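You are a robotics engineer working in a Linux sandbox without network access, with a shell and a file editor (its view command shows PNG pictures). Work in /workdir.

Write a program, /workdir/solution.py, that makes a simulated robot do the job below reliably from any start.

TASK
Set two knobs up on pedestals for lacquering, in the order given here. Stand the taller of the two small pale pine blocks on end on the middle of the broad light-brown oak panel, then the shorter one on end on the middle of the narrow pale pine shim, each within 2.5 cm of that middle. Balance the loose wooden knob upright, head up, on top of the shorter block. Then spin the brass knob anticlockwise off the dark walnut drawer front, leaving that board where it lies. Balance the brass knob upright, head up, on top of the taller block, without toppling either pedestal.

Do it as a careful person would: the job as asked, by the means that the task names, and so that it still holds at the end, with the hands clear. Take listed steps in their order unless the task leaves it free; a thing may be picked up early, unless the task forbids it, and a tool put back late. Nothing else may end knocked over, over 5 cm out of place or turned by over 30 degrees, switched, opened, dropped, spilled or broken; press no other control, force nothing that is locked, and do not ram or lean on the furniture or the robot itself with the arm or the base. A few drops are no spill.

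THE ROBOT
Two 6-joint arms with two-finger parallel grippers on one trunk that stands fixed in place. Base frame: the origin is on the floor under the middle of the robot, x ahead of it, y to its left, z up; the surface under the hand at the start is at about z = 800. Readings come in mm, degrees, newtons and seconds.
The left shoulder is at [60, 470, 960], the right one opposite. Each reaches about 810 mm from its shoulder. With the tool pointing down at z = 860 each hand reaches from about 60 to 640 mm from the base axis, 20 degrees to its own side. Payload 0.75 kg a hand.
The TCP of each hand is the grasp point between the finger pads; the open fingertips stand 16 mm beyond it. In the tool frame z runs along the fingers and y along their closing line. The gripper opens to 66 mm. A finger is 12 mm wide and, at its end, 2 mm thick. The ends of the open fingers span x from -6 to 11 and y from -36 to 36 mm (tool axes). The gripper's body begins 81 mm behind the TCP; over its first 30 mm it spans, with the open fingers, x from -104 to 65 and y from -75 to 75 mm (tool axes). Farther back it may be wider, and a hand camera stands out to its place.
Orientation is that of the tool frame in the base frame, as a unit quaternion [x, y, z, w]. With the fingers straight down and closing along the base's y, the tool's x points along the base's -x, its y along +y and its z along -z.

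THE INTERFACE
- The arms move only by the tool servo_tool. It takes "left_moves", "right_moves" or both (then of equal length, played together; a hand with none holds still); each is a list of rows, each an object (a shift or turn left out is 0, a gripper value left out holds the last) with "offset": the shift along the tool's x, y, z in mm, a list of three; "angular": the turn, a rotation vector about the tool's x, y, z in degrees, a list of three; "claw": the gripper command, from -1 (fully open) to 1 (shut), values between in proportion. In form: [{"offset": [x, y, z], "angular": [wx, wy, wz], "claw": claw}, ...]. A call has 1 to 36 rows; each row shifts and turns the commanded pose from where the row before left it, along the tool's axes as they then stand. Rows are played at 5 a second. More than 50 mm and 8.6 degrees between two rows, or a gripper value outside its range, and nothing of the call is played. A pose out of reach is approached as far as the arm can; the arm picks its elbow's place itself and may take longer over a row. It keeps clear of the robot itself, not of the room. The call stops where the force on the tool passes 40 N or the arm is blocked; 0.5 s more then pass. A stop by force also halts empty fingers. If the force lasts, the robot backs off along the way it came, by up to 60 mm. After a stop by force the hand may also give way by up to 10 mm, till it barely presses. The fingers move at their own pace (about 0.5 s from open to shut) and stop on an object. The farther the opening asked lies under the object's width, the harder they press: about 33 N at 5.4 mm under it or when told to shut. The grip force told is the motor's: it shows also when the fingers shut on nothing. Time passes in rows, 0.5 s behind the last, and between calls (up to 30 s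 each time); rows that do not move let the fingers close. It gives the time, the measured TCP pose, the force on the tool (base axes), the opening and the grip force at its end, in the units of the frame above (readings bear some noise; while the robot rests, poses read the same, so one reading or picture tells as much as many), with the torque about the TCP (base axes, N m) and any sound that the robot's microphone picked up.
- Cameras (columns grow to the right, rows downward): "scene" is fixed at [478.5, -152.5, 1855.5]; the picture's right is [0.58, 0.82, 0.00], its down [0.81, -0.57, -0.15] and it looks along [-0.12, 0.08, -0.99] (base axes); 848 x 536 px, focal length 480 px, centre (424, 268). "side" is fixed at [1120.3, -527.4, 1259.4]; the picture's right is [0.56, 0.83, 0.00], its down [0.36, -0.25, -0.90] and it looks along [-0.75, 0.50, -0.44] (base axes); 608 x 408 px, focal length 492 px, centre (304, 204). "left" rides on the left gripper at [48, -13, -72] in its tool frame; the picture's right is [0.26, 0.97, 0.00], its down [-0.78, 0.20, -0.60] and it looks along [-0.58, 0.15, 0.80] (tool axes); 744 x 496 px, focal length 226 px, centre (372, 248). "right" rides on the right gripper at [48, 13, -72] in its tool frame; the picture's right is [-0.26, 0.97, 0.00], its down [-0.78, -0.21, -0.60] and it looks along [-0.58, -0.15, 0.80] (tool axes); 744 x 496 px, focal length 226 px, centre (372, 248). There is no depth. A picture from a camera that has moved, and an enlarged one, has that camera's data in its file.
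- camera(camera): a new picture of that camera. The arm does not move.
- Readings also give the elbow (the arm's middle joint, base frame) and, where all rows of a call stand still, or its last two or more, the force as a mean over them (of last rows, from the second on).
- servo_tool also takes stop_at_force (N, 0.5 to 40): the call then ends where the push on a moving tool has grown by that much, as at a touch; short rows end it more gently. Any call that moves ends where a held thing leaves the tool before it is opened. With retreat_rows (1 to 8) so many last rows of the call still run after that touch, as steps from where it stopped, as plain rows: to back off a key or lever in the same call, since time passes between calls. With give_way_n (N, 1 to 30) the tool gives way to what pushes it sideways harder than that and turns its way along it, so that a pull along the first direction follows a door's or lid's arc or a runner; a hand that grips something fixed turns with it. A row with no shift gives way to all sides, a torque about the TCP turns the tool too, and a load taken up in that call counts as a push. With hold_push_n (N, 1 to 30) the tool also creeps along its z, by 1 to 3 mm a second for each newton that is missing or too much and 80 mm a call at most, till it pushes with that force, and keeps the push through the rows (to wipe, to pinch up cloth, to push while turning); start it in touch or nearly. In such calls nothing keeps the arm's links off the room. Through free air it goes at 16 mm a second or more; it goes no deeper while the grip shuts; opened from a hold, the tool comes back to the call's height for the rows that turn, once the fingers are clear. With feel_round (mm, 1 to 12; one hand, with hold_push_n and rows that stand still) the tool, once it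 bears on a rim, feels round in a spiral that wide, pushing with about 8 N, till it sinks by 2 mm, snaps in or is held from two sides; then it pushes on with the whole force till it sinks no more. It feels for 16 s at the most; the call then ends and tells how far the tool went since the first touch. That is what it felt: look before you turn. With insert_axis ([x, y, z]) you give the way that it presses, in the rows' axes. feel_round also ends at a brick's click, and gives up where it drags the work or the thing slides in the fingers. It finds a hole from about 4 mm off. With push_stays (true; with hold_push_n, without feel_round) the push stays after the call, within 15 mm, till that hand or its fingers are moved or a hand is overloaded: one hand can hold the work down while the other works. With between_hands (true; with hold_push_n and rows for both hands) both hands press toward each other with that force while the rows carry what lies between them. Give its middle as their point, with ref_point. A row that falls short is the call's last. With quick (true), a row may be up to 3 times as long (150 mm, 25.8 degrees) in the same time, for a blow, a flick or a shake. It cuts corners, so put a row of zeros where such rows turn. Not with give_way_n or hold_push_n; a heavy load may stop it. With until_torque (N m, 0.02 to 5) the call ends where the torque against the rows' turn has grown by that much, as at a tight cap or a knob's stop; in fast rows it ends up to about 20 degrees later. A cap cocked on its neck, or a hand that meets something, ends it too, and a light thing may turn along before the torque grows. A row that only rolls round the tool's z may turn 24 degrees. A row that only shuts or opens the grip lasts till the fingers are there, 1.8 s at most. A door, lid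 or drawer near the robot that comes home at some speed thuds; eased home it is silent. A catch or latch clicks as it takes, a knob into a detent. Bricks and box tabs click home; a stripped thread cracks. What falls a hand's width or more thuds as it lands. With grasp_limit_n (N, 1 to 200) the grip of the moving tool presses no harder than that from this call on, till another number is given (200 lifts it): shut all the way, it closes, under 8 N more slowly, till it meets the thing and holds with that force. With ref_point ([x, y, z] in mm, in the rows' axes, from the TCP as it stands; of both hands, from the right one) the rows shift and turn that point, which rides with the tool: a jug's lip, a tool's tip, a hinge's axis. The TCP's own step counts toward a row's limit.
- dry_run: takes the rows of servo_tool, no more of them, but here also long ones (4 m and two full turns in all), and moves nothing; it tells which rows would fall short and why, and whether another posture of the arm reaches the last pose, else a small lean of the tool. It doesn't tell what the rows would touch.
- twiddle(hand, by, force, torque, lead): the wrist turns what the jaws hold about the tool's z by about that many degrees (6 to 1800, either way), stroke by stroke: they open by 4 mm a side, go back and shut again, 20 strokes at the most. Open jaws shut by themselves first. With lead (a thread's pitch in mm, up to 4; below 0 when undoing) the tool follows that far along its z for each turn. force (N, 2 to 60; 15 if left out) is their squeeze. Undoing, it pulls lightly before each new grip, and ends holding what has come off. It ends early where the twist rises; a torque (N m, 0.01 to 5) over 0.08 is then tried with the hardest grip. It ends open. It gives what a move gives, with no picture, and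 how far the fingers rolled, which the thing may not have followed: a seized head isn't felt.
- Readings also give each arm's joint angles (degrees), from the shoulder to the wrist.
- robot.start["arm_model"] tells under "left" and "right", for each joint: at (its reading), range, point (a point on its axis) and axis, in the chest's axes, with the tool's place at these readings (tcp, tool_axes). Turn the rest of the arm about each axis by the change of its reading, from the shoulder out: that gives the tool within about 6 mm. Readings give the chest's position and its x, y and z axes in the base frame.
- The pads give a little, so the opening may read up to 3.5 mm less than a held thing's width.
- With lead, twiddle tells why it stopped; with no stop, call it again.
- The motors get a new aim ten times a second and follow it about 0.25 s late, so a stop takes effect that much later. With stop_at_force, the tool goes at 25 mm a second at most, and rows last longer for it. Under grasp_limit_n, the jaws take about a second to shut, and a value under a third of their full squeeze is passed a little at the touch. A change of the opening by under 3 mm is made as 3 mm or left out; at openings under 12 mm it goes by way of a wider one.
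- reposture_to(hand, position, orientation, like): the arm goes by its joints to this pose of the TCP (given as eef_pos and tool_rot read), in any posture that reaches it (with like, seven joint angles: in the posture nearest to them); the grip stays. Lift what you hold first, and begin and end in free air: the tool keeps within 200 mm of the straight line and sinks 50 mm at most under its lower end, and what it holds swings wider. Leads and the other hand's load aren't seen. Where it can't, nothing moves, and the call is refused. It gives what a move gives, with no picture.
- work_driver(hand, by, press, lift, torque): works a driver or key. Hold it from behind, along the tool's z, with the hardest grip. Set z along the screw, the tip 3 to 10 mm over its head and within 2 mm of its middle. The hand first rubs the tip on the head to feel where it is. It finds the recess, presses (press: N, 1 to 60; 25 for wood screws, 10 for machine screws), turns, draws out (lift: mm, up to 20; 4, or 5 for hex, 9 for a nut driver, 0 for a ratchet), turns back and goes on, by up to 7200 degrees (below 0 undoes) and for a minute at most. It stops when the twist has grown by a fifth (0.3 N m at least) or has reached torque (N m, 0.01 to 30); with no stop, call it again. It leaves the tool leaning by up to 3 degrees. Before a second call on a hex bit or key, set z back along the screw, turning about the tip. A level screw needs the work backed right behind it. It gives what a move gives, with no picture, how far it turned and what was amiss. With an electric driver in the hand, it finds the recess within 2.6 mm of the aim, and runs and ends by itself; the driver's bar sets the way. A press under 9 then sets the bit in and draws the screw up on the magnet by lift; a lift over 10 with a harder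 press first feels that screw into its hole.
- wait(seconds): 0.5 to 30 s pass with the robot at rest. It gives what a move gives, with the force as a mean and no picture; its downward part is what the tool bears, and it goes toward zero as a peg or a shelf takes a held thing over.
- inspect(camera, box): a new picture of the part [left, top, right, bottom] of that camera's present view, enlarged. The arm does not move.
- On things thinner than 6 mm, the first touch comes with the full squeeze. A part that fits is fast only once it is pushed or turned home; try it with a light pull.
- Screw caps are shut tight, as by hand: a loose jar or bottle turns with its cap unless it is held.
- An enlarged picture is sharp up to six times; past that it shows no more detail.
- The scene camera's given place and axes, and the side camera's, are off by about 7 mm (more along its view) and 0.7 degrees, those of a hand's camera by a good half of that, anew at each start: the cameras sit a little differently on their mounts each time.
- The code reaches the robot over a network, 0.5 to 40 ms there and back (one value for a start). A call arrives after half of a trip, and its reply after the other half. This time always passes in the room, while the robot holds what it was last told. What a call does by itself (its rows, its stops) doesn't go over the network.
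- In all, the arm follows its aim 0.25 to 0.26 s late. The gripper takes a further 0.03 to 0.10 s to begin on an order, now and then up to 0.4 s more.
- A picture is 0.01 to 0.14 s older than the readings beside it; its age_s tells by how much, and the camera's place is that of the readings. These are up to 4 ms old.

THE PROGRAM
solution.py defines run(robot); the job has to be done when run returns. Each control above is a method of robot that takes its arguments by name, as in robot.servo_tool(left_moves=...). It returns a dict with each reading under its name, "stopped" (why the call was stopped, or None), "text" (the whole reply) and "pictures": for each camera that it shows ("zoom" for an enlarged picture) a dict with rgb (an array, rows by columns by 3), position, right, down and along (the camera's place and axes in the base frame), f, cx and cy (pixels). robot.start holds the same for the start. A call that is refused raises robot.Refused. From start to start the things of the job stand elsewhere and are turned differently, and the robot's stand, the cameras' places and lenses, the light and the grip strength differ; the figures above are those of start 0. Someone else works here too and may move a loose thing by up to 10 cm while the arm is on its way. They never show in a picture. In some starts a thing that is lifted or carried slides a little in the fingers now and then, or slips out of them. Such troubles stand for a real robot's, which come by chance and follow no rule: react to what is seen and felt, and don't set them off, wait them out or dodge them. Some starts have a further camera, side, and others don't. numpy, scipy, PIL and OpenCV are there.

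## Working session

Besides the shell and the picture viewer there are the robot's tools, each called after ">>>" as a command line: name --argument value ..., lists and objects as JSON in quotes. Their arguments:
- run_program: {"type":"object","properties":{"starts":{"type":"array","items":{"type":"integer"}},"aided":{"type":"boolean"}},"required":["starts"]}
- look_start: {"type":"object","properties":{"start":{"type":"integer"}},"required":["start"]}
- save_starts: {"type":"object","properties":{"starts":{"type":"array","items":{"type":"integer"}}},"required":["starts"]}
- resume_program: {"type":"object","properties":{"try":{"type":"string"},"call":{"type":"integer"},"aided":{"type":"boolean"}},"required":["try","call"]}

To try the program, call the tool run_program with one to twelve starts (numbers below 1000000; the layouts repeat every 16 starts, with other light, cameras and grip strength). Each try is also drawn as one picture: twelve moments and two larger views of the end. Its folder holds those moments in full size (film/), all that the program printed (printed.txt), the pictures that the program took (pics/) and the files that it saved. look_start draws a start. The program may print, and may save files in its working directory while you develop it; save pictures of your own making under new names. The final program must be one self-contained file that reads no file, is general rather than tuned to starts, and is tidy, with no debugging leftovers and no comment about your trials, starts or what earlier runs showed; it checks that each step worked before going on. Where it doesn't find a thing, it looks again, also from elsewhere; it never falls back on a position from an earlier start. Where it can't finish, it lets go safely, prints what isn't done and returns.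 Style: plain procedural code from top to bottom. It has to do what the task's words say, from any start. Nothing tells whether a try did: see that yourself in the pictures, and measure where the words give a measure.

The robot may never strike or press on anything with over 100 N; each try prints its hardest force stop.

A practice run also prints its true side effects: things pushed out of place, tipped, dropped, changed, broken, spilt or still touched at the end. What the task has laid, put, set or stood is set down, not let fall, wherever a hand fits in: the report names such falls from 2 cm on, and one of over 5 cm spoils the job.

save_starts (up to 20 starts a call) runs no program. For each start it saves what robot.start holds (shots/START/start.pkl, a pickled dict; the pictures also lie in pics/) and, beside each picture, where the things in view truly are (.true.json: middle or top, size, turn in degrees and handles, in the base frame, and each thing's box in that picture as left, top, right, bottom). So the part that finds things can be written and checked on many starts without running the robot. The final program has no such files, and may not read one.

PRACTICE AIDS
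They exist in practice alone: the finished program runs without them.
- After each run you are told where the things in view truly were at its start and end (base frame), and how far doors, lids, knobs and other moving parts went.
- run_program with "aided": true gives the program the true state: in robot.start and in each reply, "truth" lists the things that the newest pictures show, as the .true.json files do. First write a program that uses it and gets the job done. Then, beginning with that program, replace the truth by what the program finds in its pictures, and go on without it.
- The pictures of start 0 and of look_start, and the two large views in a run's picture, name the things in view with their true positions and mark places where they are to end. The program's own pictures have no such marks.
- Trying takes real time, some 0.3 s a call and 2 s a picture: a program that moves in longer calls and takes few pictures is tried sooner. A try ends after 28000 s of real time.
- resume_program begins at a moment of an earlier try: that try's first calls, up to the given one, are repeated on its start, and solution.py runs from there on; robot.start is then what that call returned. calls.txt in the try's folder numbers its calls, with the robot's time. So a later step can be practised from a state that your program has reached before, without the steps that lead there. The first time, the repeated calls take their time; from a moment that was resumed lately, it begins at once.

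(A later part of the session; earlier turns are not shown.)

```bash
cd /workdir/dev; ls; cat build.sh final.sh; wc -l p*.py; cat p5_move.py
```

```text
a.txt
b.txt
brief.sh
build.sh
drop.py
e1.py
e2.py
e3.py
e4.py
e5.py
ed.py
final.sh
fing.pkl
ha.pkl
hb.pkl
holds.pkl
hooks.py
inj.py
mounts.pkl
old
p1_models.py
p2_vision.py
p3_survey.py
p4_plan.py
p5_move.py
p6_job.py
reseat.py
sol.py
t1.py
t10.py
t11.py
t12.py
t13.py
t14.py
t15.py
t16.py
t17.py
t18.py
t19.py
t2.py
t20.py
t21.py
t22.py
t23.py
t24.py
t25.py
t26.py
t27.py
t28.py
t29.py
t3.py
t30.py
t31.py
t32.py
t4.py
t5.py
t6.py
t7.py
t8.py
t9.py
util.py
v0.py
v1.py
x1.py
x2.py
x3.py
x4.py
x5.py
xh.py
#!/bin/sh
cd /workdir/dev; cat p[0-9]_*.py hooks.py > sol.py; cp sol.py ../solution.py
#!/bin/sh
cd /workdir/dev; cat p[0-9]_*.py | grep -vE '^\s*trace\(' > ../solution.py
  200 p1_models.py
  221 p2_vision.py
  222 p3_survey.py
  207 p4_plan.py
  242 p5_move.py
  238 p6_job.py
 1330 total
# ------------------------------------------------------------------ moving

def take_readings(arm, reply):
    arm.read = pose(reply[f'{arm.hand}_eef_pos'])
    arm.read[:3, :3] = Rotation.from_quat(reply[f'{arm.hand}_tool_rot']).as_matrix()
    arm.gap = reply[f'{arm.hand}_finger_gap']
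    arm.force = np.array(reply[f'{arm.hand}_force'])


def true_tool(arm):
    return nudge(arm.error, arm.read[:3, 3]) @ arm.read


def play(job, arm, rows, **options):
    """Play rows; a stop or an emptied hand is a setback."""
    start = arm.read
    for done in range(0, len(rows), 36):
        reply = job.robot.servo_tool(**{f'{arm.hand}_moves': rows[done:done + 36]}, **options)
        take_readings(arm, reply)
        if reply['stopped']:
            arm.command = tool_of(arm, joints_of(arm, arm.read) + arm.sag)
        if arm.held and arm.gap < 8:
            back = (start - arm.read)[:3, 3]
            back *= min(1, 60 / (norm(back) + 1))  # the hand has run on since the slip
            job.world[arm.held] = pose(back) @ true_tool(arm) @ arm.hold
            job.doubted, arm.held = arm.held, None
            raise Setback(f'the {job.doubted} slipped out of the fingers')
        if reply['stopped']:
            raise Setback(f'the {arm.hand} arm was stopped: {reply["stopped"]}')


def row(step):
    return {'offset': step[:3, 3].tolist(), 'angular': turn_of(step).tolist()}


def commands_for(arm, track):
    """Commands that lead each joint along a track by as much as its friction holds it back."""
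    lead = joints_of(arm, arm.command) - track[0]
    commands = [arm.command]
    for before, after in zip(track, track[1:]):
        wanted = arm.sag + FRICTION * np.sign(after - before)
        lead = lead + np.clip(wanted - lead, -5 * abs(after - before), 5 * abs(after - before))
        commands.append(tool_of(arm, after + lead))
    return commands


def move(job, arm, goal, pace=30.0):
    """Move the true tool straight to a pose, easing in and out; pace is in mm a row."""
    end = as_read(arm, goal)
    for count in range(int(1.5 * norm((end - arm.read)[:3, 3]) / pace) + 1, 500):
        shares = 0.5 - 0.5 * np.cos(np.linspace(0, np.pi, count + 1))
        track = [joints_of(arm, tool) for tool in path(arm, arm.read, end, shares)]
        commands = commands_for(arm, track)
        rows = [row(inv(a) @ b) for a, b in zip(commands, commands[1:])]
        if all(norm(r['offset']) < 49 and norm(r['angular']) < 8.3 for r in rows):
            break
    arm.command = commands[-1]
    play(job, arm, rows + [{}])
    reached = joints_of(arm, arm.read)
    last = reached - track[max(0, count - 4)]
    sliding_on = (abs(last) > 0.5) & (last * (track[-1] - track[-2]) > 0)
    lag = joints_of(arm, arm.command) - reached
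    sag = np.where(sliding_on, lag - FRICTION * np.sign(last),
                   np.clip(arm.sag, lag - FRICTION, lag + FRICTION))
    trace('move', arm.hand[0], len(rows), goal[:3, 3], 'miss', (true_tool(arm) - goal)[:3, 3], norm(turn_of(inv(goal) @ true_tool(arm))), 'F', arm.force, 'g', arm.gap)
    trace('joints', arm.hand[0], np.sign(last) * sliding_on, joints_of(arm, arm.command) - reached, arm.sag, reached)
    if count > 3 and abs(sag - arm.sag).max() > 3.5 + 0.05 * abs(reached - track[0])[1:3].max():
        # The robot has changed its command by itself.
        trace('RESYNC', sag - arm.sag)
        arm.command = tool_of(arm, reached + arm.sag + FRICTION * np.sign(last))
    else:
        arm.sag += 0.6 * np.clip(sag - arm.sag, -1, 1)


def travel(job, arm, goal):
    """Go to a pose, rising on the way as far as is needed to pass over everything."""
    points = hand_points(OPEN)
    if arm.held:
        points = np.vstack([points, carry(arm.hold, SHAPES[arm.held].edges[::8, 0])])
    start = true_tool(arm)
    shares = np.linspace(0, 1, 12 + int(apart(start, goal) / 20))
    for height in np.arange(min(start[2, 3], goal[2, 3]), TABLE + 320, 10):
        here, there = (raised(tool, max(0, height - tool[2, 3])) for tool in (start, goal))
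        if all(clearance(job, carry(tool, points)) > 28 for tool in path(arm, here, there, shares)):
            break
    if here[2, 3] > start[2, 3]:
        move(job, arm, here)
    move(job, arm, there, 30 if arm.held else 45)
    if there[2, 3] > goal[2, 3]:
        move(job, arm, goal)


def park(job, arm):
    """Rise clear of the things and go to the side, out of the scene camera's way.
    A load is kept low over the table."""
    side, tool = SIDES[arm.hand], true_tool(arm)
    spot = np.array((300, side * 560, TABLE + 230))
    if arm.held and len(job.bare):
        spot = job.bare[norm((job.bare - spot) * (2, 1, 0), axis=1).argmin()] + (0, 0, 140)
    if tool[2, 3] < TABLE + 125:
        move(job, arm, raised(tool, TABLE + 150 - tool[2, 3]), 20)
    if norm(tool[:3, 3] - spot) > 40:
        travel(job, arm, tool_at(spot, side * 10, 0))


def turn_wrist(job, arm, angle, pace):
    """Turn the last joint alone; pace is in degrees a row."""
    count = int(abs(angle) / pace) + 1
    arm.command = arm.command @ pose(angles=angle)
    play(job, arm, [{'angular': [0, 0, angle / count]}] * count)


def grip(job, arm, gap, **options):
    play(job, arm, [{'claw': float(np.clip(1 - 2 * gap / OPEN, -1, 1))}, {}], **options)


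# ------------------------------------------------------ looking from the hand

def hand_view(job, arm):
    view = view_of(job.robot.camera(camera=arm.hand)['pictures'][arm.hand], arm.grey)
    arm.read = view.camera @ inv(arm.given_mount)
    return view


def find_mount(job, arm):
    """Find how the hand's camera sits on its mount, by the open fingers in its picture."""
    side = SIDES[arm.hand]
    for heading in (-40, -70, -10):
        move(job, arm, tool_at((400, side * 220, TABLE + 220), side * heading, 0), 45)
        view = view_of(job.robot.camera(camera=arm.hand)['pictures'][arm.hand])
        view.camera = arm.given_mount = inv(arm.read) @ view.camera
        motion, _, shares = fit(view, fingers(np.eye(4), arm.gap, ['finger']),
                                fingers(pose((0, 0, 2)), arm.gap, ['knuckle']),
                                view.camera[:3, 3], loose(4, 0.3))
        arm.mount, arm.grey = inv(motion) @ view.camera, view.grey
        trace('mount', arm.hand, (arm.mount - arm.given_mount)[:3, 3], shares)
        if min(shares.values()) > 0.7:
            return


def find_hold(arm, view):
    """Find how the held thing sits now, for it may have slid in the fingers."""
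    name, hold, needed = arm.held, arm.hold, 0.65
    view = untinted(view)
    view.camera = arm.mount
    for method, slide in ((refine, (3, 1, 3, 3, 7, 3)), (fit, (4, 1, 4, 4, 15, 4))):
        _, fitted, shares = method(view, {name: hold}, fingers(np.eye(4), arm.gap), np.zeros(3),
                                   np.array(slide, float))
        trace('hold', shares, fitted[name][:3, 3], 'moved', (fitted[name] - hold)[:3, 3], turn_of(fitted[name] @ inv(hold)))
        if shares[name] > needed:
            needed, arm.hold = shares[name] + 0.05, fitted[name]


def look(job, arm, spread, target=None):
    """Find where the hand truly is among the things, and how it holds its load.
    A target that is not seen where it should be is a setback."""
    view = hand_view(job, arm)
    tool = true_tool(arm)
    view.camera = tool @ arm.mount
    riders = fingers(tool, arm.gap)
    if arm.held:
        find_hold(arm, view)
        riders[arm.held] = tool @ arm.hold
    things = without(job.world, arm.held)
    slack = {name: sliding(1.5, 0.7) * (name != target) if upright(frame) else loose(3, 5)
             for name, frame in things.items()}
    motion, things, shares = fit(view, things, riders, tool[:3, 3], spread, slack)
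    if target and shares[target] < 0.7:  # it may shine, have shifted, or sit up on a stud
        _, shifted, again = fit(untinted(view), {target: things[target]},
                                without(things, target) | riders, things[target][:3, 3],
                                np.array((6, 6, 4 if target in KNOBS else 1, 0.5, 0.5, 4.5)))
        trace('again', again, (shifted[target] - things[target])[:3, 3])
        if again[target] > 0.75:
            things, shares = things | shifted, shares | again
    found = shares.get(target, 0) > 0.55
    if found or max(shares.values(), default=0) > 0.8:
        tool, view.camera = inv(motion) @ tool, inv(motion) @ view.camera
        arm.error = np.r_[(tool - arm.read)[:3, 3], turn_of(tool @ inv(arm.read))]
    else:
        arm.error = arm.error / 2  # the belief about the hand may be what is wrong
    trace('look', target, arm.error[:3], arm.error[3:], {n[:5]: round(float(s), 2) for n, s in shares.items() if s})
    if found:
        job.world[target] = inv(motion) @ things[target]
    elif target:
        job.doubted = target
        raise Setback(f'the {target} is not where it was')
    return view


def scene_view(job, before):
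    """Find the boards from above; at first their known sizes also correct the camera's pose."""
    view = view_of(job.robot.camera(camera='scene')['pictures']['scene'])
    if job.scene is not None:
        view.camera = job.scene
    find_boards(job, view, before)
    if job.scene is None:
        motion, boards, _ = refine(view, job.world, {}, view.camera[:3, 3],
                                   np.array((0, 0, 10, 0.6, 0.6, 0)),
                                   dict.fromkeys(job.world, sliding(30, 3)))
        job.scene = view.camera = inv(motion) @ view.camera
        job.world = {name: inv(motion) @ frame for name, frame in boards.items()}
    return view


def lookout(job, spot, swing):
    """An arm and a pose from which its camera sees a spot aslant."""
    arm = min(job.arms, key=lambda arm: norm(spot - arm.shoulder))
    for back in range(110, 700, 40):
        tool = (pose((*spot[:2], TABLE + 180), 'z', bearing(spot - arm.shoulder) + swing)
                @ tool_at((-back, 0, 0), 0, 25))
        if strain(arm, tool) < 4:
            return arm, tool
    return arm, tool_at((350, SIDES[arm.hand] * 300, TABLE + 180), bearing(spot - arm.shoulder), 0)


def survey(job):
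    """Find all the things anew: from above, and what that leaves open with a hand's camera."""
    job.last.update(job.world)
    before, job.world, seen = without(job.world, job.doubted), {}, []
    view = scene_view(job, before)
    spots = [middle(*piece) for piece in without(before, *BOARDS).items()]
    doubtful = find_pieces(job, 'scene', view, spots, seen, before, set())
    doubtful |= {job.doubted} & set(KNOBS)  # from above, a knob on its head looks upright
    map_table(job, view)
    hints = {**job.last, **job.world}
    spots = [(middle(name, hints[name]), swing) for swing in (-25, 25)
             for name in sorted(doubtful | set(missing(job))) if name in hints]
    round_trip = [(spot, 0) for spot in block((400, 650), (-450, -150, 200), (TABLE,))]
    for count, (spot, swing) in enumerate(spots + round_trip):
        if not missing(job) and (not doubtful or count >= len(spots)):
            break
        arm, tool = lookout(job, spot, swing)
        travel(job, arm, tool)
        view = look(job, arm, loose(9, 4))
        find_boards(job, view, before)
        doubtful = find_pieces(job, arm.hand, view, [spot], seen, before, doubtful)
        park(job, arm)
    for name in job.world.keys() & job.last.keys() & set(BLOCKS):
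        job.world[name] = same_way_up(name, job.world[name], job.last[name])
    job.doubted = None
```

```bash
cd /workdir/dev; cat p6_job.py
```

```text
# ---------------------------------------------------------------- handling

def home_in(job, arm, name, hold):
    """Bring the open fingers to where they will hold a thing so."""
    for _ in range(5):
        look(job, arm, loose(2, 1), name)
        grasp = job.world[name] @ inv(hold)
        miss = (inv(grasp) @ true_tool(arm))[:3, 3]
        trace('AT grasp', miss)
        if norm(miss / (2.2, 2.2, 3.3)) < 1:
            return
        move(job, arm, grasp, 8)
    if norm((true_tool(arm) - grasp)[:3, 3]) > 7:
        raise Setback(f'the fingers did not get round the {name}')


def reach_for(job, arm, name, hold, gap=OPEN):
    """Come down over a thing, looking at it on the way."""
    travel(job, arm, hover(job.world[name] @ inv(hold)))
    if gap < OPEN:
        grip(job, arm, gap)
    for spread, height in ((loose(9, 4), 32), (loose(3, 1.5), 14 if gap == OPEN else 27)):
        look(job, arm, spread, name)
        move(job, arm, raised(job.world[name] @ inv(hold), height), 12)
    home_in(job, arm, name, hold)


def close_on(job, arm, name):
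    """Shut the fingers, and check by their gap that they hold the thing."""
    arm.origin = true_tool(arm), arm.error
    hold = inv(true_tool(arm)) @ job.world[name]
    grip(job, arm, 0, grasp_limit_n=25)
    trace('closed', arm.gap)
    misfit = abs(arm.gap + 1 - SHAPES[name].size).min()
    if misfit > 8:
        job.doubted = name
        raise Setback(f'the fingers missed the {name}')
    arm.held, arm.hold = name, squared(name, hold) if misfit < 3 else hold
    del job.world[name]


def pick_up(job, name, ranks):
    """Take a loose thing in a way that suits the best rank of berths within reach."""
    for berths in ranks:
        total, arm, hold, gap = best_grasp(job, name, berths)
        if total < np.inf:
            trace('plan', name, len(berths), total, arm.hand, 180 - lean_of(job.world[name] @ inv(hold)), gap, hold[1, 2], joints_of(arm, job.world[name] @ inv(hold)))
            reach_for(job, arm, name, hold, gap)
            close_on(job, arm, name)
            move(job, arm, raised(true_tool(arm), 30), 10)
            return arm
    raise Setback(f'the {name} is out of reach')


def unscrew(job, name, board):
    """Spin a knob off its board in long strokes of the wrist, and end holding it.
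    The hand comes down to each grip, so as not to lift the board. A knob that may be
    free already is tried with a pull before it is spun any further."""
    hold = inv(tool_at((0, 0, SHAPES[name].rim + 5), 0, 0))
    foot = job.world[name][:3, 3]
    arm = min(job.arms, key=lambda arm: norm(foot - arm.shoulder))
    wound_up = bearing(foot - arm.shoulder) - STROKE / 2
    job.world[name] = pose(foot, 'z', wound_up)
    reach_for(job, arm, name, hold)
    for stroke in range(8):
        close_on(job, arm, name)
        try:
            if not stroke and job.strokes > 1 and comes_off(job, arm, board):
                return arm
            turn_wrist(job, arm, -STROKE, 15)
            job.strokes += 1
            look(job, arm, loose(3, 2), board)
            foot = (true_tool(arm) @ arm.hold)[:3, 3]
            trace('AT turned', foot - top(board, job.world[board])[:3, 3])
            if job.strokes > 1 and comes_off(job, arm, board):
                return arm
        except Setback:
            arm.held = None
            raise
        job.world[name], arm.held = pose(foot, 'z', wound_up), None
        grip(job, arm, 50)
        move(job, arm, raised(true_tool(arm), 20), 10)
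        turn_wrist(job, arm, STROKE, 23)
        home_in(job, arm, name, hold)
    raise Setback(f'the {name} does not come off')


def comes_off(job, arm, board):
    """Pull lightly at the held knob, and lift it clear if it parts from the board."""
    foot, start = (true_tool(arm) @ arm.hold)[2, 3], arm.read[2, 3]
    for _ in range(3):
        move(job, arm, raised(true_tool(arm), 9), 3)
        look(job, arm, loose(3, 2), board)
        trace('AT pulled', (true_tool(arm) @ arm.hold)[2, 3] - foot, arm.read[2, 3] - start)
        if (true_tool(arm) @ arm.hold)[2, 3] > foot + 2.5:
            move(job, arm, raised(true_tool(arm), 20), 10)
            return True
        if arm.read[2, 3] > start + 5:
            break
    move(job, arm, raised(true_tool(arm), start - arm.read[2, 3]), 3)
    return False


def let_go(job, arm):
    """Open the fingers, gently at first, and draw them back."""
    arm.held = None
    grip(job, arm, arm.gap + 8)
    grip(job, arm, OPEN)
    move(job, arm, hover(true_tool(arm)), 10)


def follow(job, arm, spread, bearer, rest):
    """Look at a bearer, and shift a resting place on it by as much as it has shifted."""
    before = job.world.get(bearer, rest)
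    look(job, arm, spread, bearer)
    return pose((job.world.get(bearer, rest) - before)[:3, 3]) @ rest


def set_down(job, arm, bearer, tool):
    """Lower the held thing to where a tool pose would put it, and let go.
    It stays in the hand if it has turned too far in the fingers for that pose."""
    name, rest = arm.held, tool @ arm.hold
    travel(job, arm, hover(tool))
    rest = follow(job, arm, loose(9, 4), bearer, rest)
    height = last = 24
    for _ in range(12):
        goal = swung((tool @ arm.hold)[:3, 2], rest[:3, 2]) @ tool
        goal[:3, 3] += (rest - goal @ arm.hold)[:3, 3]
        if norm(turn_of(inv(tool) @ goal)) > 5 and cost(job, arm, goal, name) == np.inf:
            trace('SETBACK turned')
            return
        move(job, arm, raised(goal, height), 10)
        rest = follow(job, arm, loose(2.5, 1.2), bearer, rest)
        frame = true_tool(arm) @ arm.hold
        gap = lowest(name, frame) - lowest(name, rest)
        miss = max(apart(frame, rest), lean_of(inv(rest) @ frame))
        trace('AT foot', height, (frame - rest)[:2, 3], gap, lean_of(inv(rest) @ frame))
        if gap > 16:
            height = 10
        elif miss > (3.5 if gap > 6 else 6.5):
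            height = gap if gap > 6 else 12
        elif gap > 1.5 and (height > 0 or gap > 4 or gap < last - 1):
            height = min(height, 0.5) - 1.5
        else:
            break
        last = gap
    else:
        raise Setback(f'the {name} could not be brought to its place')
    job.world[name] = pose((*(frame - rest)[:2, 3], 0)) @ rest
    let_go(job, arm)


def put_down(job, arm, ranks):
    """Leave the held thing in the best rank of berths within reach."""
    for _ in range(3):
        places = (best_place(job, arm, arm.held, arm.hold, berths) for berths in ranks)
        place = next((place for total, *place in places if total < np.inf), None)
        if place is None:
            break
        trace('place', place[0], place[1][:3, 3], 180 - lean_of(place[1]), joints_of(arm, place[1]))
        set_down(job, arm, *place)
        if not arm.held:
            return
    raise Setback(f'there is no place for the {arm.held} within reach')


# ----------------------------------------------------------------- the job

def advance(job, name, base):
    """Bring a thing onto its base, or to where it can be taken in a better way."""
    if name in missing(job) or base in missing(job):
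        raise Setback(f'not found: {", ".join(missing(job))}')
    goal = top(base, job.world[base])[:3, 3]
    ranks = [[berth_at(goal, base)], *spare_berths(job, name, goal)]
    arm = next((arm for arm in job.arms if arm.held), None)
    if arm is None and name == 'brass knob' and stands_on(job.world, name, 'drawer front'):
        arm = unscrew(job, name, 'drawer front')
    elif arm is None:
        arm = pick_up(job, name, ranks)
    elif arm.held != name:
        ranks = spare_berths(job, arm.held, arm.shoulder)
    put_down(job, arm, ranks)


def stand_back(job):
    """Open the empty hands and take both out of the way."""
    for arm in job.arms:
        if not arm.held and arm.gap < OPEN - 4:
            grip(job, arm, OPEN)
        if arm.mount is None:
            find_mount(job, arm)
        park(job, arm)


def put_back(job, arm):
    """Take the held thing back to where it was picked up, and let go."""
    tool, arm.error = arm.origin
    travel(job, arm, hover(tool))
    move(job, arm, tool, 8)
    let_go(job, arm)


def attempt(job, action, *arguments):
    """Do something, and tell whether it went without a setback."""
    try:
        action(job, *arguments)
    except (Setback, job.robot.Refused) as setback:
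        print(f'Setback: {setback}.')
        trace('SETBACK', setback)
        return False
    return True


def run(robot):
    job = SimpleNamespace(robot=robot, arms=[arm_of(robot.start, hand) for hand in SIDES],
                          world={}, last={}, doubted=None, scene=None, strokes=0,
                          bare=[], clutter=KDTree(np.empty((0, 2))))
    undone, failures = STEPS, 0
    for _ in range(30):
        worked = attempt(job, stand_back) and attempt(job, survey)
        if worked:
            trace('WORLD', {n[:5]: np.r_[f[:3, 3], lean_of(f)] for n, f in job.world.items()})
            undone = [step for step in STEPS if not stands_on(job.world, *step)]
            if not undone:
                print('Both knobs stand on their pedestals.')
                return
            worked = attempt(job, advance, *undone[0])
        failures = 0 if worked else failures + 1
        if failures > 6:
            break
    for arm in job.arms:
        if arm.held:
            attempt(job, put_down, arm, spare_berths(job, arm.held, arm.shoulder))
        if arm.held:
            attempt(job, put_back, arm)
    attempt(job, stand_back)
    for name, base in undone:
        print(f'Not done: the {name} on the {base}.')
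```

```bash
cd /workdir/dev; cat p1_models.py p4_plan.py
```

```text
"""Stand two pine blocks on their boards and balance a knob on each.

The scene camera finds the things. The arms' readings are only rough, so each
grasp and each setting down is steered by the hand's camera: the things'
outlines are fitted to its picture, which tells where the fingers truly are.
Poses are 4 x 4 matrices in mm; a thing's origin is the middle of its foot.
"""
from functools import cache
from itertools import combinations, product
from operator import itemgetter
from types import SimpleNamespace

import cv2
import numpy as np
from numpy.linalg import inv, norm
from scipy import ndimage
from scipy.spatial import ConvexHull, KDTree
from scipy.spatial.transform import Rotation

first = itemgetter(0)


class Setback(Exception):
    """A step did not work; the table has to be looked over anew."""


# ---------------------------------------------------------------- geometry

def pose(at=(0, 0, 0), axes='z', angles=0):
    """A pose from a place and Euler angles in degrees."""
    result = np.eye(4)
    result[:3, :3] = Rotation.from_euler(axes, angles, degrees=True).as_matrix()
    result[:3, 3] = at
    return result


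def carry(frame, points):
    """Points given in a frame, expressed in that frame's parent."""
    return np.asarray(points) @ frame[:3, :3].T + frame[:3, 3]


def raised(frame, height):
    return pose((0, 0, height)) @ frame


def nudge(step, pivot):
    """The motion of a shift and a rotation vector (degrees) about a pivot."""
    motion = np.eye(4)
    motion[:3, :3] = Rotation.from_rotvec(step[3:], degrees=True).as_matrix()
    motion[:3, 3] = pivot + step[:3] - motion[:3, :3] @ pivot
    return motion


def turn_of(frame):
    return Rotation.from_matrix(frame[:3, :3]).as_rotvec(degrees=True)


def lean_of(frame):
    return np.degrees(np.arccos(np.clip(frame[2, 2], -1, 1)))


def upright(frame):
    return lean_of(frame) < 10


def swung(direction, onto):
    """The least turn that lays one direction on another."""
    turn = Rotation.align_vectors([onto], [direction])[0]
    return nudge(np.r_[0, 0, 0, turn.as_rotvec(degrees=True)], np.zeros(3))


def bearing(vector):
    return np.degrees(np.arctan2(vector[1], vector[0]))


def apart(a, b):
    """The level distance between two poses."""
    return norm(a[:2, 3] - b[:2, 3])


def block(xs, ys, zs):
    return np.array([(x, y, z) for x in xs for y in ys for z in zs], float)


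def rings(profile, sides=24):
    angles = np.arange(sides) * 2 * np.pi / sides
    return np.array([(r * np.cos(a), r * np.sin(a), z) for r, z in profile for a in angles])


def solid(stuff, parts, **more):
    """A body of convex parts: their faces, and points strewn along their edges."""
    faces, samples = [], []
    for corners in parts:
        hull = ConvexHull(corners)
        normals = hull.equations[:, :3]
        faces.append(np.unique(hull.equations.round(5), axis=0))
        for i, neighbours in enumerate(hull.neighbors):
            for k, j in enumerate(neighbours):
                if j > i and normals[i] @ normals[j] < 0.999:
                    a, b = corners[np.delete(hull.simplices[i], k)]
                    count = max(1, round(norm(b - a) / 1.2))
                    samples += [(a + (n + 0.5) / count * (b - a), (b - a) / count,
                                 normals[i], normals[j]) for n in range(count)]
    return SimpleNamespace(stuff=stuff, parts=parts, corners=np.vstack(parts), faces=faces,
                           edges=np.array(samples), **more)


def cuboid(stuff, length, width, height, leans=(0,), chamfer=1.2):
    size = np.array((length, width, height), float)
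    corners = np.vstack([block(*zip(-half, half)) for half in size / 2 - chamfer * (1 - np.eye(3))])
    return solid(stuff, [corners + (0, 0, height / 2)], size=size, leans=leans, round=False)


def knob(stuff, profile):
    """A turned knob from (radius, height) pairs; it stands, lies or rests on its head."""
    radius, rim = max(profile)
    lying = np.degrees(np.arctan2(rim, radius - profile[0][0]))
    return solid(stuff, [rings(profile[:2]), rings(profile[1:])], leans=(0, lying, 125, 175),
                 size=np.array((2 * radius, 2 * radius, profile[-1][1])), rim=rim, round=True)


def finger(side, sections):
    """Part of a finger from sections (z, x from, x to, y from, y to), y from its pad."""
    return solid('black', [np.vstack([block(s[1:3], side * np.array(s[3:]), s[:1])
                                      for s in sections])])


# ------------------------------------------------------ the things, the robot

TABLE = 800.0
TIP = (16.6, -1.9, 7.8, 0.0, 2.0)
WAIST = (-15.0, -12.95, 14.45, 2.95, 14.9)
ROOT = (-62.0, -32.0, 30.0, 6.0, 50.0)
SHAPES = {
    'tall block': cuboid('pine', 35, 35, 70, leans=(0, 90)),
    'short block': cuboid('pine', 35, 35, 50, leans=(0, 90)),
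    'shim': cuboid('pine', 170, 50, 14),
    'panel': cuboid('oak', 200, 140, 16),
    'drawer front': cuboid('walnut', 300, 140, 20),
    'wooden knob': knob('oak', [(10.5, 0), (8.6, 12.5), (18.4, 20), (22.7, 28),
                                (19.3, 36.5), (5, 40)]),
    'brass knob': knob('brass', [(8.7, 0), (7.1, 10.3), (13.8, 16.6), (16.8, 23.1),
                                 (14.3, 30.2), (4, 33)]),
    'finger 1': finger(1, (TIP, WAIST)),
    'finger -1': finger(-1, (TIP, WAIST)),
    'knuckle 1': finger(1, (WAIST, ROOT)),
    'knuckle -1': finger(-1, (WAIST, ROOT)),
    'stand': cuboid('black', 400, 1200, 32),
}
BOARDS = ('drawer front', 'panel', 'shim')
BLOCKS = ('tall block', 'short block')
KNOBS = ('wooden knob', 'brass knob')
STEPS = (('tall block', 'panel'), ('short block', 'shim'),
         ('wooden knob', 'short block'), ('brass knob', 'tall block'))
SIDES = {'left': 1, 'right': -1}
OPEN = 66.0
STROKE = 280.0  # degrees that the wrist turns in one go
SWINGS = (0, -15, 15, -30, 30, -45, 45, -60, 60, -90, 90)  # of the hand from the arm's line
FRICTION = np.array((0.2, 1.1, 0.3, 0.3, 0.2, 0.25))  # degrees by which each joint trails


def fingers(tool, gap, parts=('finger', 'knuckle')):
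    return {f'{part} {side}': tool @ pose((0, side * gap / 2, 0))
            for part in parts for side in (1, -1)}


def middle(name, frame):
    return carry(frame, (0, 0, SHAPES[name].size[2] / 2))


def top(name, frame):
    return frame @ pose((0, 0, SHAPES[name].size[2]))


def lowest(name, frame):
    return carry(frame, SHAPES[name].corners)[:, 2].min()


def resting(name, spot, yaw=0, lean=0):
    """The pose of a thing whose middle is over a spot and whose lowest point is level with it."""
    frame = pose(axes='ZY', angles=(yaw, lean))
    return pose(np.asarray(spot) - (*middle(name, frame)[:2], lowest(name, frame))) @ frame


def alike(name, one, other):
    """Whether two poses of a thing are much the same; a block's two ends look alike."""
    agreement = one[:3, 2] @ other[:3, 2]
    return (norm(middle(name, one) - middle(name, other)) < 12
            and (agreement if name in KNOBS else abs(agreement)) > 0.9)


def without(things, *names):
    return {name: frame for name, frame in things.items() if name not in names}


def over(name, frame, points, margin=0.0):
    """Which points lie over a standing thing's footprint, grown by a margin."""
    return (abs(carry(inv(frame), points)[..., :2]) < SHAPES[name].size[:2] / 2 + margin).all(-1)


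# ---------------------------------------------------------------- planning

def arm_of(start, hand):
    """The measures of an arm, and what is known of its hand."""
    model = start['arm_model'][hand]
    shoulder, elbow, wrist = np.array(model['point'])[[1, 3, 5]]
    arm = SimpleNamespace(hand=hand, shoulder=shoulder + start['chest position'],
                          upper=norm(elbow - shoulder), fore=norm(wrist - elbow),
                          palm=norm(model['tcp'] - wrist), error=np.zeros(6), mount=None,
                          held=None, hold=None, origin=None, sag=np.zeros(6))
    take_readings(arm, start)
    arm.command = arm.read
    arm.given_mount = inv(arm.read) @ view_of(start['pictures'][hand]).camera
    return arm


def wrist_of(arm, tool):
    return tool[:3, 3] - arm.palm * tool[:3, 2]


def joints_of(arm, tool):
    """Waist, shoulder, elbow, forearm roll, wrist bend and hand roll, with the elbow up."""
    line = wrist_of(arm, tool) - arm.shoulder
    span = norm(line)
    inner, outer = (np.degrees(np.arccos(min(1, (a * a + span * span - b * b) / (2 * a * span))))
                    for a, b in ((arm.upper, arm.fore), (arm.fore, arm.upper)))
    slope = np.degrees(np.arccos(line[2] / span))
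    turn = pose(axes='ZY', angles=(bearing(line), slope + outer)).T @ tool
    return np.array((bearing(line), slope - inner, inner + outer, bearing(turn[:2, 2]),
                     lean_of(turn), bearing(turn[2, :2] * (-1, 1))))


def tool_of(arm, joints):
    return (pose(arm.shoulder, 'ZY', joints[:2]) @ pose((0, 0, arm.upper), 'y', joints[2])
            @ pose((0, 0, arm.fore), 'ZYZ', joints[3:]) @ pose((0, 0, arm.palm)))


def tool_at(spot, heading, tilt):
    """Fingers closing level, pointing down and by a tilt toward a heading."""
    return pose(spot, 'ZY', (heading, 180 - tilt))


def hover(tool):
    """A pose over a working pose from which the hand's camera sees the work."""
    return raised(tool, 30) @ pose((0, 0, -30))


def as_read(arm, tool):
    """What the readings say when the tool truly has a pose."""
    return nudge(-arm.error, tool[:3, 3]) @ tool


def strain(arm, tool):
    """How awkward a pose is: a stretched or folded arm, a straight or wound-up wrist."""
    tool = as_read(arm, tool)
    span = norm(wrist_of(arm, tool) - arm.shoulder)
    roll, bend, twist = abs(joints_of(arm, tool)[3:])
    if not (190 < span < 578 and 12 < bend < 118 and max(roll, twist) < 155):
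        return np.inf
    return ((max(0, span - 530) / 18) ** 2 + (max(0, 270 - span) / 50) ** 2
            + (max(0, 34 - bend) / 10) ** 2 + (max(0, bend - 100) / 15) ** 2
            + (roll / 130) ** 4 + (twist / 130) ** 4)


@cache
def hand_points(gap):
    """Points on the hand, in its own frame."""
    sections = np.vstack([np.linspace(TIP, WAIST, 5), np.linspace(WAIST, ROOT, 6)])
    one = np.vstack([block(np.linspace(*s[1:3], 4), gap / 2 + np.linspace(*s[3:], 3), s[:1])
                     for s in sections])
    body = block(np.linspace(-104, 65, 11), np.linspace(-75, 75, 11), (-81, -111))
    return np.vstack([one, one * (1, -1, 1), body, block((35, 62), (-25, 0, 25), (-62,))])


def clearance(job, points, name=None):
    """Roughly the least distance of some points from everything but the named thing."""
    heights = points[:, 2] - TABLE
    least = min(heights.min(), np.maximum(job.clutter.query(points[:, :2])[0], heights - 45).min())
    for other, frame in {**without(job.world, name), 'stand': pose((-27, 0, TABLE))}.items():
        local = carry(inv(frame), points)
        local = local[(abs(local) < SHAPES[other].size * (0.5, 0.5, 1) + 50).all(1)]
        for faces in SHAPES[other].faces:
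            least = (local @ faces[:, :3].T + faces[:, 3]).max(1).min(initial=least)
    return least


def cost(job, arm, tool, name, gap=OPEN):
    """How poor a pose is for taking or leaving a thing; infinite if it won't do."""
    awkward = max(strain(arm, tool), strain(arm, hover(tool)))
    if awkward == np.inf:
        return awkward
    tilt = 180 - lean_of(tool)
    awkward += (tilt / 64) ** 2 + (max(0, tilt - 50) / 10) ** 2
    room = clearance(job, carry(tool, hand_points(gap)), name)
    return awkward + (max(0, 18 - room) / 6) ** 2 if room > 2 else np.inf


def grasps(name, frame):
    """Ways to take a thing with the fingers closing level, as (drawback, tool pose, opening).
    If need be it is taken askew, and a lying thing by its ends or with the very fingertips."""
    shape = SHAPES[name]
    _, width, length = shape.size
    head = shape.rim if shape.round else length - 11
    axis, tilts = bearing(frame[:2, 2]), range(-45, 65, 5)
    if upright(frame):
        axis, tilts = bearing(frame[:2, 0]), range(0, 65, 5)
        ways = [(0, head, skew, 4, OPEN) for skew in range(0, 180, 15 if shape.round else 90)]
        ways += [(15, head, skew, 4, OPEN) for skew in (20, 70, 110, 160)]
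    elif lean_of(frame) > 160:
        ways = [(0, head, skew, 12, OPEN) for skew in range(0, 180, 15)]
    else:
        waist, narrow = head if shape.round else length / 2, width + 12
        ways = [(0, head, 0, 8, OPEN), (2, head, 0, 8, narrow), (3, waist, 0, 8, narrow)]
        ways += [(6, waist, skew, 8, OPEN) for skew in (-25, 25)]
        ways += [(8, length / 2, 90, 8, length + 16)] * int(length + 16 <= OPEN)
        ways += [(12, waist, 0, 14 if shape.round else 24, narrow)]
    return [(drawback, tool_at(carry(frame, (0, 0, along)), axis + skew + back, tilt)
             @ pose((-2, 0, -short)), gap)
            for drawback, along, skew, short, gap in ways for back in (0, 180) for tilt in tilts]


def squared(name, hold):
    """How a thing sits between the fingers once they have shut: they turn a block square."""
    if SHAPES[name].round:
        return hold
    face = hold[:3, abs(hold[1, :3]).argmax()]
    return swung(face, (0, np.sign(face[1]), 0)) @ hold


def attitudes(name, hold, lean):
    """Tool poses, heading along x, that rest a thing held so on the origin with some lean."""
    for roll in range(0, 360, 15 if SHAPES[name].round else 90) if lean else [0]:
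        tool = swung((hold @ pose(axes='ZY', angles=(roll, lean)))[:3, 2], (0, 0, 1))
        tool = pose(angles=90 - bearing(tool[:2, 1])) @ tool
        tool[:3, 3] -= (*middle(name, tool @ hold)[:2], lowest(name, tool @ hold))
        if lean_of(tool) > 109 and (abs(tool[2, 1]) < 0.14 or not lean):
            yield tool


def best_place(job, arm, name, hold, berths):
    """The best way to leave a thing that is held so in one of some berths:
    its cost, what bears the thing, and the tool's pose."""
    tools = {lean: list(attitudes(name, hold, lean)) for lean in {berth.lean for berth in berths}}
    best = (np.inf, None, None)
    for berth in berths:
        if berth.drawback > best[0]:
            break
        for tool, swing in product(tools[berth.lean], SWINGS):
            end = pose(berth.spot, 'z', bearing(berth.spot - arm.shoulder) + swing) @ tool
            total = berth.drawback
            if berth.lean:
                total += 4 - 4 * np.cos(np.radians(bearing((end @ hold)[:2, 2]) - berth.yaw))
            if total < best[0]:
                best = min(best, (total + cost(job, arm, end, name), berth.bearer, end), key=first)
    return best


def best_grasp(job, name, berths):
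    """The best way to take a thing for one of some berths: its cost, arm, hold and opening."""
    best = (np.inf, None, None, None)
    for arm in job.arms:
        ends = {}
        for drawback, grasp, gap in grasps(name, job.world[name]):
            total = drawback + cost(job, arm, grasp, name, gap)
            if total >= best[0]:
                continue
            hold = inv(grasp) @ job.world[name]
            key = tuple(hold[:3, 2:].round(2).flat)
            if key not in ends:
                ends[key] = best_place(job, arm, name, squared(name, hold), berths)[0]
            best = min(best, (total + ends[key], arm, hold, gap), key=first)
    return best


def berth_at(spot, bearer, drawback=0, lean=0, yaw=0):
    """A place for a thing, on a bearer (None is the table); one that lies had best have a yaw."""
    return SimpleNamespace(spot=spot, bearer=bearer, drawback=drawback, lean=lean, yaw=yaw)


def spare_berths(job, name, goal):
    """Where to leave a thing so that the arm nearest to a goal can take it anew,
    in two ranks: upright, or lying with its head toward that arm."""
    shoulder = min((arm.shoulder for arm in job.arms), key=lambda at: norm(at - goal))
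    spots = [(None, spot) for spot in job.bare]
    if 'drawer front' in job.world:
        spots += [('drawer front', carry(top('drawer front', job.world['drawer front']), spot))
                  for spot in block(range(-105, 106, 35), (-35, 0, 35), (0,)) if spot.any()]
    pieces = without(job.world, name, *BOARDS).values()
    standing, lying = [], []
    for bearer, spot in spots:
        far = norm((spot - shoulder)[:2])
        if far < 640 and all(apart(pose(spot), frame) > 75 for frame in pieces):
            standing.append(berth_at(spot, bearer, ((far - 500) / 60) ** 2 + 2 * (not bearer)))
            lying += [berth_at(spot, bearer, ((far - 420) / 50) ** 2 + (lean == 90), lean,
                               bearing(shoulder - spot)) for lean in {SHAPES[name].leans[1], 90}]
    return [sorted(rank, key=lambda berth: berth.drawback) for rank in (standing, lying)]


def path(arm, start, end, shares):
    """Poses on a straight line between two, turning as if the joints turned evenly."""
    before, after = joints_of(arm, start), joints_of(arm, end)
    poses = [tool_of(arm, before + share * (after - before)) for share in shares]
    for share, tool in zip(shares, poses):
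        tool[:3, 3] = (1 - share) * start[:3, 3] + share * end[:3, 3]
    return poses
```

```bash
cd /workdir/dev; cat xh.py x5.py hooks.py t30.py t31.py ed.py brief.sh; ls ../runs | tail -30
```

```text
def run(robot):
    def go(rows, **k):
        return robot.servo_tool(right_moves=rows, **k)
    def tell(tag, r):
        t = {x['name'][:5]: x for x in robot.camera(camera='right')['truth']}
        b, k = t['walnu'], t['brass']
        print(tag, 'z', r['right_eef_pos'][2], 'Fz', r['right_force'][2], 'Tz', r['right_wrist_torque'][2], 'g', r['right_finger_gap'],
              'board', b['centre'], b['yaw'], b['tilt'], 'knob', k['centre'][2], k['yaw'], k['tilt'], r['stopped'] or '')
    def odd(r): print('   ', r['time_s'], r['right_eef_pos'], [l for l in r['text'].split('\n') if not l.startswith(('time_s', 'left', 'right', 'chest'))])
def run(robot):
    def go(rows, **k):
        return robot.servo_tool(right_moves=rows, **k)
    def tell(tag, r):
        t = {x['name'][:5]: x for x in robot.camera(camera='right')['truth']}
        b, k = t['walnu'], t['brass']
        print(tag, 'z', r['right_eef_pos'][2], 'Fz', r['right_force'][2], 'Tz', r['right_wrist_torque'][2], 'g', r['right_finger_gap'],
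              'board', b['centre'], b['yaw'], b['tilt'], 'knob', k['centre'][2], k['yaw'], k['tilt'], r['stopped'] or '')
    def odd(r): print('   ', r['time_s'], r['right_eef_pos'], [l for l in r['text'].split('\n') if not l.startswith(('time_s', 'left', 'right', 'chest'))])
    odd(robot.start)
    r = go([{}] * 4 + [{'angular': [0, 0, -280 / 19]}] * 19, hold_push_n=5); tell('pushed', r); odd(r)
    r = go([{'claw': -0.5}, {}]); tell('open', r); odd(r)
    r = go([{'offset': [0, 0, -7]}] * 4 + [{}]); tell('up28', r); odd(r)
    r = go([{'angular': [0, 0, 280 / 13]}] * 13); tell('back', r)
    r = go([{'offset': [0, 0, 7]}] * 4 + [{}]); tell('down28', r); odd(r)


# ---- development hooks
import pickle as _pickle, time as _time, traceback as _tb
_LOG = []
_SHOW = []
def _fmt(a):
    if isinstance(a, np.ndarray): return '[' + ' '.join(f'{v:.1f}' for v in a.ravel()) + ']'
    if isinstance(a, (float, np.floating)): return f'{a:.2f}'.rstrip('0').rstrip('.')
    if isinstance(a, dict): return '{' + ' '.join(f'{k}:{_fmt(v)}' for k, v in a.items()) + '}'
    if isinstance(a, (list, tuple)): return '(' + ' '.join(_fmt(v) for v in a) + ')'
    return str(a)
_OUT = [None]
def trace(*a): print(f'#{len(_LOG)}', *[_fmt(x) for x in a], file=_OUT[0], flush=True)
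class _Rec:
    def __init__(s, r): s.r = r; s.start = r.start; s.Refused = r.Refused
    def __getattr__(s, n):
        def f(**k):
            try: r = getattr(s.r, n)(**k)
            except s.Refused as e:
                _LOG.append((n, k, str(e))); trace('REFUSED', n, e); raise
            _LOG.append((n, k, r))
            if n == 'camera' and k['camera'] == 'scene' and 'truth' in r:
                trace('TRUTH', [(t['name'][:5], round(max(t['size'])), t['centre'], t['tilt'], t['yaw']) for t in r['truth'] if t['tilt'] > 3 and ('block' in t['name'] or 'knob' in t['name'])])
            odd = [l for l in r['text'].split('\n') if not l.startswith(('time_s', 'left_', 'right_', 'chest', 'left joints', 'right joints', 'taken', 'stops so far')) and 'of its own' not in l]
            if odd or r['stopped']: trace('TEXT', n, r.get('time_s'), odd, r['stopped'])
            return r
        return f
_run = run
def run(robot):
    t = _time.time(); _OUT[0] = open('trace.txt', 'w')
    try: _run(_Rec(robot))
    except Exception:
        trace(_tb.format_exc()); raise
    finally:
        _pickle.dump((robot.start, _LOG), open('log.pkl', 'wb'))
        print(f'real {_time.time() - t:.0f} cpu {_time.process_time():.0f}')
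from util import *
np.set_printoptions(precision=1,suppress=True,linewidth=200)
st,log=load(sys.argv[1]);h=sys.argv[2]
for i,(n,k,r) in enumerate(log,1):
    if int(sys.argv[3])<=i<=int(sys.argv[4]):
        if n=='servo_tool':print(i,r['time_s'],r[h+'_eef_pos'],r[h+'_force'],r[h+'_finger_gap'],r[h+'_joint angles'],[(np.array(x.get('offset',0)),np.array(x.get('angular',0)),x.get('claw')) for x in k[h+'_moves']][:2])
        else:print(i,n,list(r['pictures'].values())[0]['position'])
from util import *
np.set_printoptions(precision=1,suppress=True,linewidth=200)
for run in sys.argv[1:]:
    st,log=load(run);o=[]
    for i,(n,k,r) in enumerate(log,1):
        if n=='servo_tool':
            h='left' if 'left_moves' in k else 'right'; rows=k[h+'_moves']
            if len(rows)>15 and 'offset' not in rows[0] and rows[0].get('angular',[0,0,0])[2]<0:
                p=log[i-2][2]
                o.append(f"{i} {h[0]} dz {r[h+'_eef_pos'][2]-p[h+'_eef_pos'][2]:.1f} dxy {norm(np.subtract(r[h+'_eef_pos'],p[h+'_eef_pos'])[:2]):.1f} Fz {p[h+'_force'][2]}>{r[h+'_force'][2]} Tz {r[h+'_wrist_torque'][2]} g {p[h+'_finger_gap']}>{r[h+'_finger_gap']}")
    print(run,' | '.join(o))
import re
def sub(f,a,b):
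    s=open(f).read(); assert s.count(a)==1,(f,a,s.count(a)); open(f,'w').write(s.replace(a,b))
def fn(f,name,new):
    s=open(f).read(); m=re.search(rf'^def {name}\(.*?(?=^\S|\Z)',s[:],re.S|re.M)
    i=m.start(); m2=re.compile(r'\n\n\n(?=\S)|\n*\Z').search(s,i)
    new=new.strip('\n')
    open(f,'w').write(s[:i]+(new+s[m2.start():] if new else s[m2.end():]))
#!/bin/sh
for r in "$@"; do echo "== $r"; grep -E " (plan|place|DROP|RESYNC|SETBACK|TEXT|REFUSED|AT turned|AT pulled) |Error|line " /workdir/runs/$r/trace.txt | cut -c1-200; done
021_start5012
022_start21
022_start24
022_start32
022_start36
022_start37
022_start40
022_start43
022_start45
023_start21
023_start24
023_start32
023_start37
023_start40
023_start43
023_start45
024_start204
024_start221
024_start238
024_start255
024_start272
024_start289
024_start306
024_start323
024_start340
024_start357
024_start374
024_start391
025_start306
026_start306
```

```bash
cd /workdir/dev; ./build.sh; cat ../runs/026_start306/printed.txt; cat ../runs/025_start306/printed.txt; sed -n 85,110p ../runs/024_start289/calls.txt | cut -c1-260; cat ../runs/024_start289/printed.txt
```

```text
    147.6 [421.0, -19.5, 845.5] []
pushed z 846.7 Fz 15.6 Tz -0.06 g 30.7 board [423.0, -17.0, 810.0] -90.0 0 knob 840.0 -171.0 0 
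    152.7 [425.1, -16.6, 846.7] []
open z 846.9 Fz -0.2 Tz -0.02 g 49.9 board [423.0, -17.0, 810.0] -90.0 0 knob 840.0 -170.0 0 
    154.8 [425.2, -16.9, 846.9] []
up28 z 853.7 Fz -5.0 Tz 0.03 g 49.9 board [423.0, -17.0, 810.0] -90.0 0 knob 840.0 -170.0 0 
    156.3 [422.1, -21.1, 853.7] []
back z 857.8 Fz 2.3 Tz -0.02 g 49.9 board [423.0, -17.0, 810.0] -90.0 0 knob 840.0 -170.0 0 
down28 z 840.2 Fz 3.5 Tz -0.02 g 49.9 board [423.0, -17.0, 810.0] -90.0 0 knob 840.0 -170.0 0 
    161.1 [425.7, -16.7, 840.2] []
[421.0, -19.5, 845.5] [1.9, 3.3, 0.3] [0.26, -0.1, 0.04] 25.2
start z 845.5 Fz 0.3 Tz 0.04 g 31.4 board [420.0, -20.0, 810.0] -90.0 0 knob 837.0 -90.0 0 
1 [-15.2, -19.8, -3.5] z 845.9 Fz -3.5 Tz -0.05 g 31.4 board [420.0, -22.0, 810.0] -85.0 0 knob 837.0 -76.0 0 
1 [-4.0, -5.7, 0.5] z 847.5 Fz 0.5 Tz -0.01 g 31.4 board [421.0, -22.0, 812.0] -70.0 0 knob 838.0 -61.0 0 
1 [4.0, 5.8, 0.3] z 847.3 Fz 0.3 Tz 0.05 g 31.4 board [421.0, -21.0, 812.0] -55.0 0 knob 838.0 -46.0 0 
2 [-11.3, -13.6, -1.2] z 847.0 Fz -1.2 Tz 0.02 g 31.4 board [422.0, -21.0, 811.0] -26.0 0 knob 838.0 -17.0 0 
2 [9.8, 12.3, 0.1] z 845.7 Fz 0.1 Tz -0.09 g 31.4 board [422.0, -20.0, 810.0] 2.0 0 knob 837.0 13.0 0 
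4 [-1.8, -2.9, -0.1] z 845.9 Fz -0.1 Tz -0.04 g 31.4 board [422.0, -20.0, 810.0] 2.0 0 knob 837.0 71.0 0 
8 [1.5, 1.5, -0.2] z 847.2 Fz -0.2 Tz -0.07 g 31.4 board [421.0, -21.0, 810.0] 2.0 0 knob 839.0 -171.0 0 
85 112.5 s servo_tool
86 114.2 s servo_tool
87 115.2 s servo_tool
88 118.4 s servo_tool
89 118.4 s camera
90 120.8 s servo_tool
91 120.8 s camera
92 122.6 s servo_tool
93 122.7 s camera
94 124.3 s servo_tool
95 124.3 s camera
96 126.2 s servo_tool
97 127.3 s servo_tool
98 128.6 s servo_tool
99 130.2 s servo_tool
100 131.3 s servo_tool
101 132.4 s servo_tool
102 133.4 s servo_tool
103 134.6 s servo_tool
104 135.6 s servo_tool
105 140.9 s servo_tool
106 141.0 s camera
107 141.8 s inspect
108 143.0 s inspect
109 144.0 s inspect
110 148.6 s servo_tool
Setback: the left arm was stopped: stopped in row 4 (left hand): the force on the tool passed its limit at 40 N (the readings are from after the stop); the commanded pose is now the measured one.
Setback: the left arm was stopped: stopped in row 3 (left hand): the force on the tool passed its limit at 40 N (the readings are from after the stop); the commanded pose is now the measured one.
Setback: the left arm was stopped: stopped in row 4 (left hand): the force on the tool passed its limit at 40 N (the readings are from after the stop); the commanded pose is now the measured one.
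Both knobs stand on their pedestals.
```

>>> run_program --starts '[289]' --aided true

```text
start 289: the program ran to its end; ended at 232 s after 169 calls; force stops 0; side effects: none; picture: runs/027_start289/film.png
truly, at the start (base frame, mm): pine block middle [500.0, -341.0, 835.0], turned 1.0 degrees; oak panel middle [702.0, -358.0, 808.0], turned -161.0 degrees; pine block middle [435.0, 87.0, 825.0], turned -143.0 degrees; pine shim middle [567.0, -84.0, 807.0], turned 97.0 degrees; large oak knob middle [520.0, 100.0, 820.0], turned -59.0 degrees; walnut drawer front middle [420.0, -120.0, 810.0], turned -90.0 degrees; brass knob middle [420.0, -120.0, 836.0], turned -90.0 degrees; sanding sleeve middle [497.0, -600.0, 820.0], turned 10.0 degrees; sanding sleeve middle [474.0, -728.0, 820.0], turned 35.0 degrees
truly, at the end (base frame, mm): pine block middle [702.0, -358.0, 851.0], turned -79.0 degrees; oak panel middle [702.0, -358.0, 808.0], turned -161.0 degrees; pine block middle [567.0, -83.0, 839.0], turned -171.0 degrees; pine shim middle [567.0, -84.0, 807.0], turned 97.0 degrees; large oak knob middle [567.0, -83.0, 884.0], turned -112.0 degrees; walnut drawer front middle [419.0, -121.0, 810.0], turned -90.0 degrees; brass knob middle [702.0, -357.0, 902.0], turned -25.0 degrees; sanding sleeve middle [497.0, -600.0, 820.0], turned 10.0 degrees; sanding sleeve middle [474.0, -728.0, 820.0], turned 35.0 degrees
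Both knobs stand on their pedestals.
real 418 cpu 39
```

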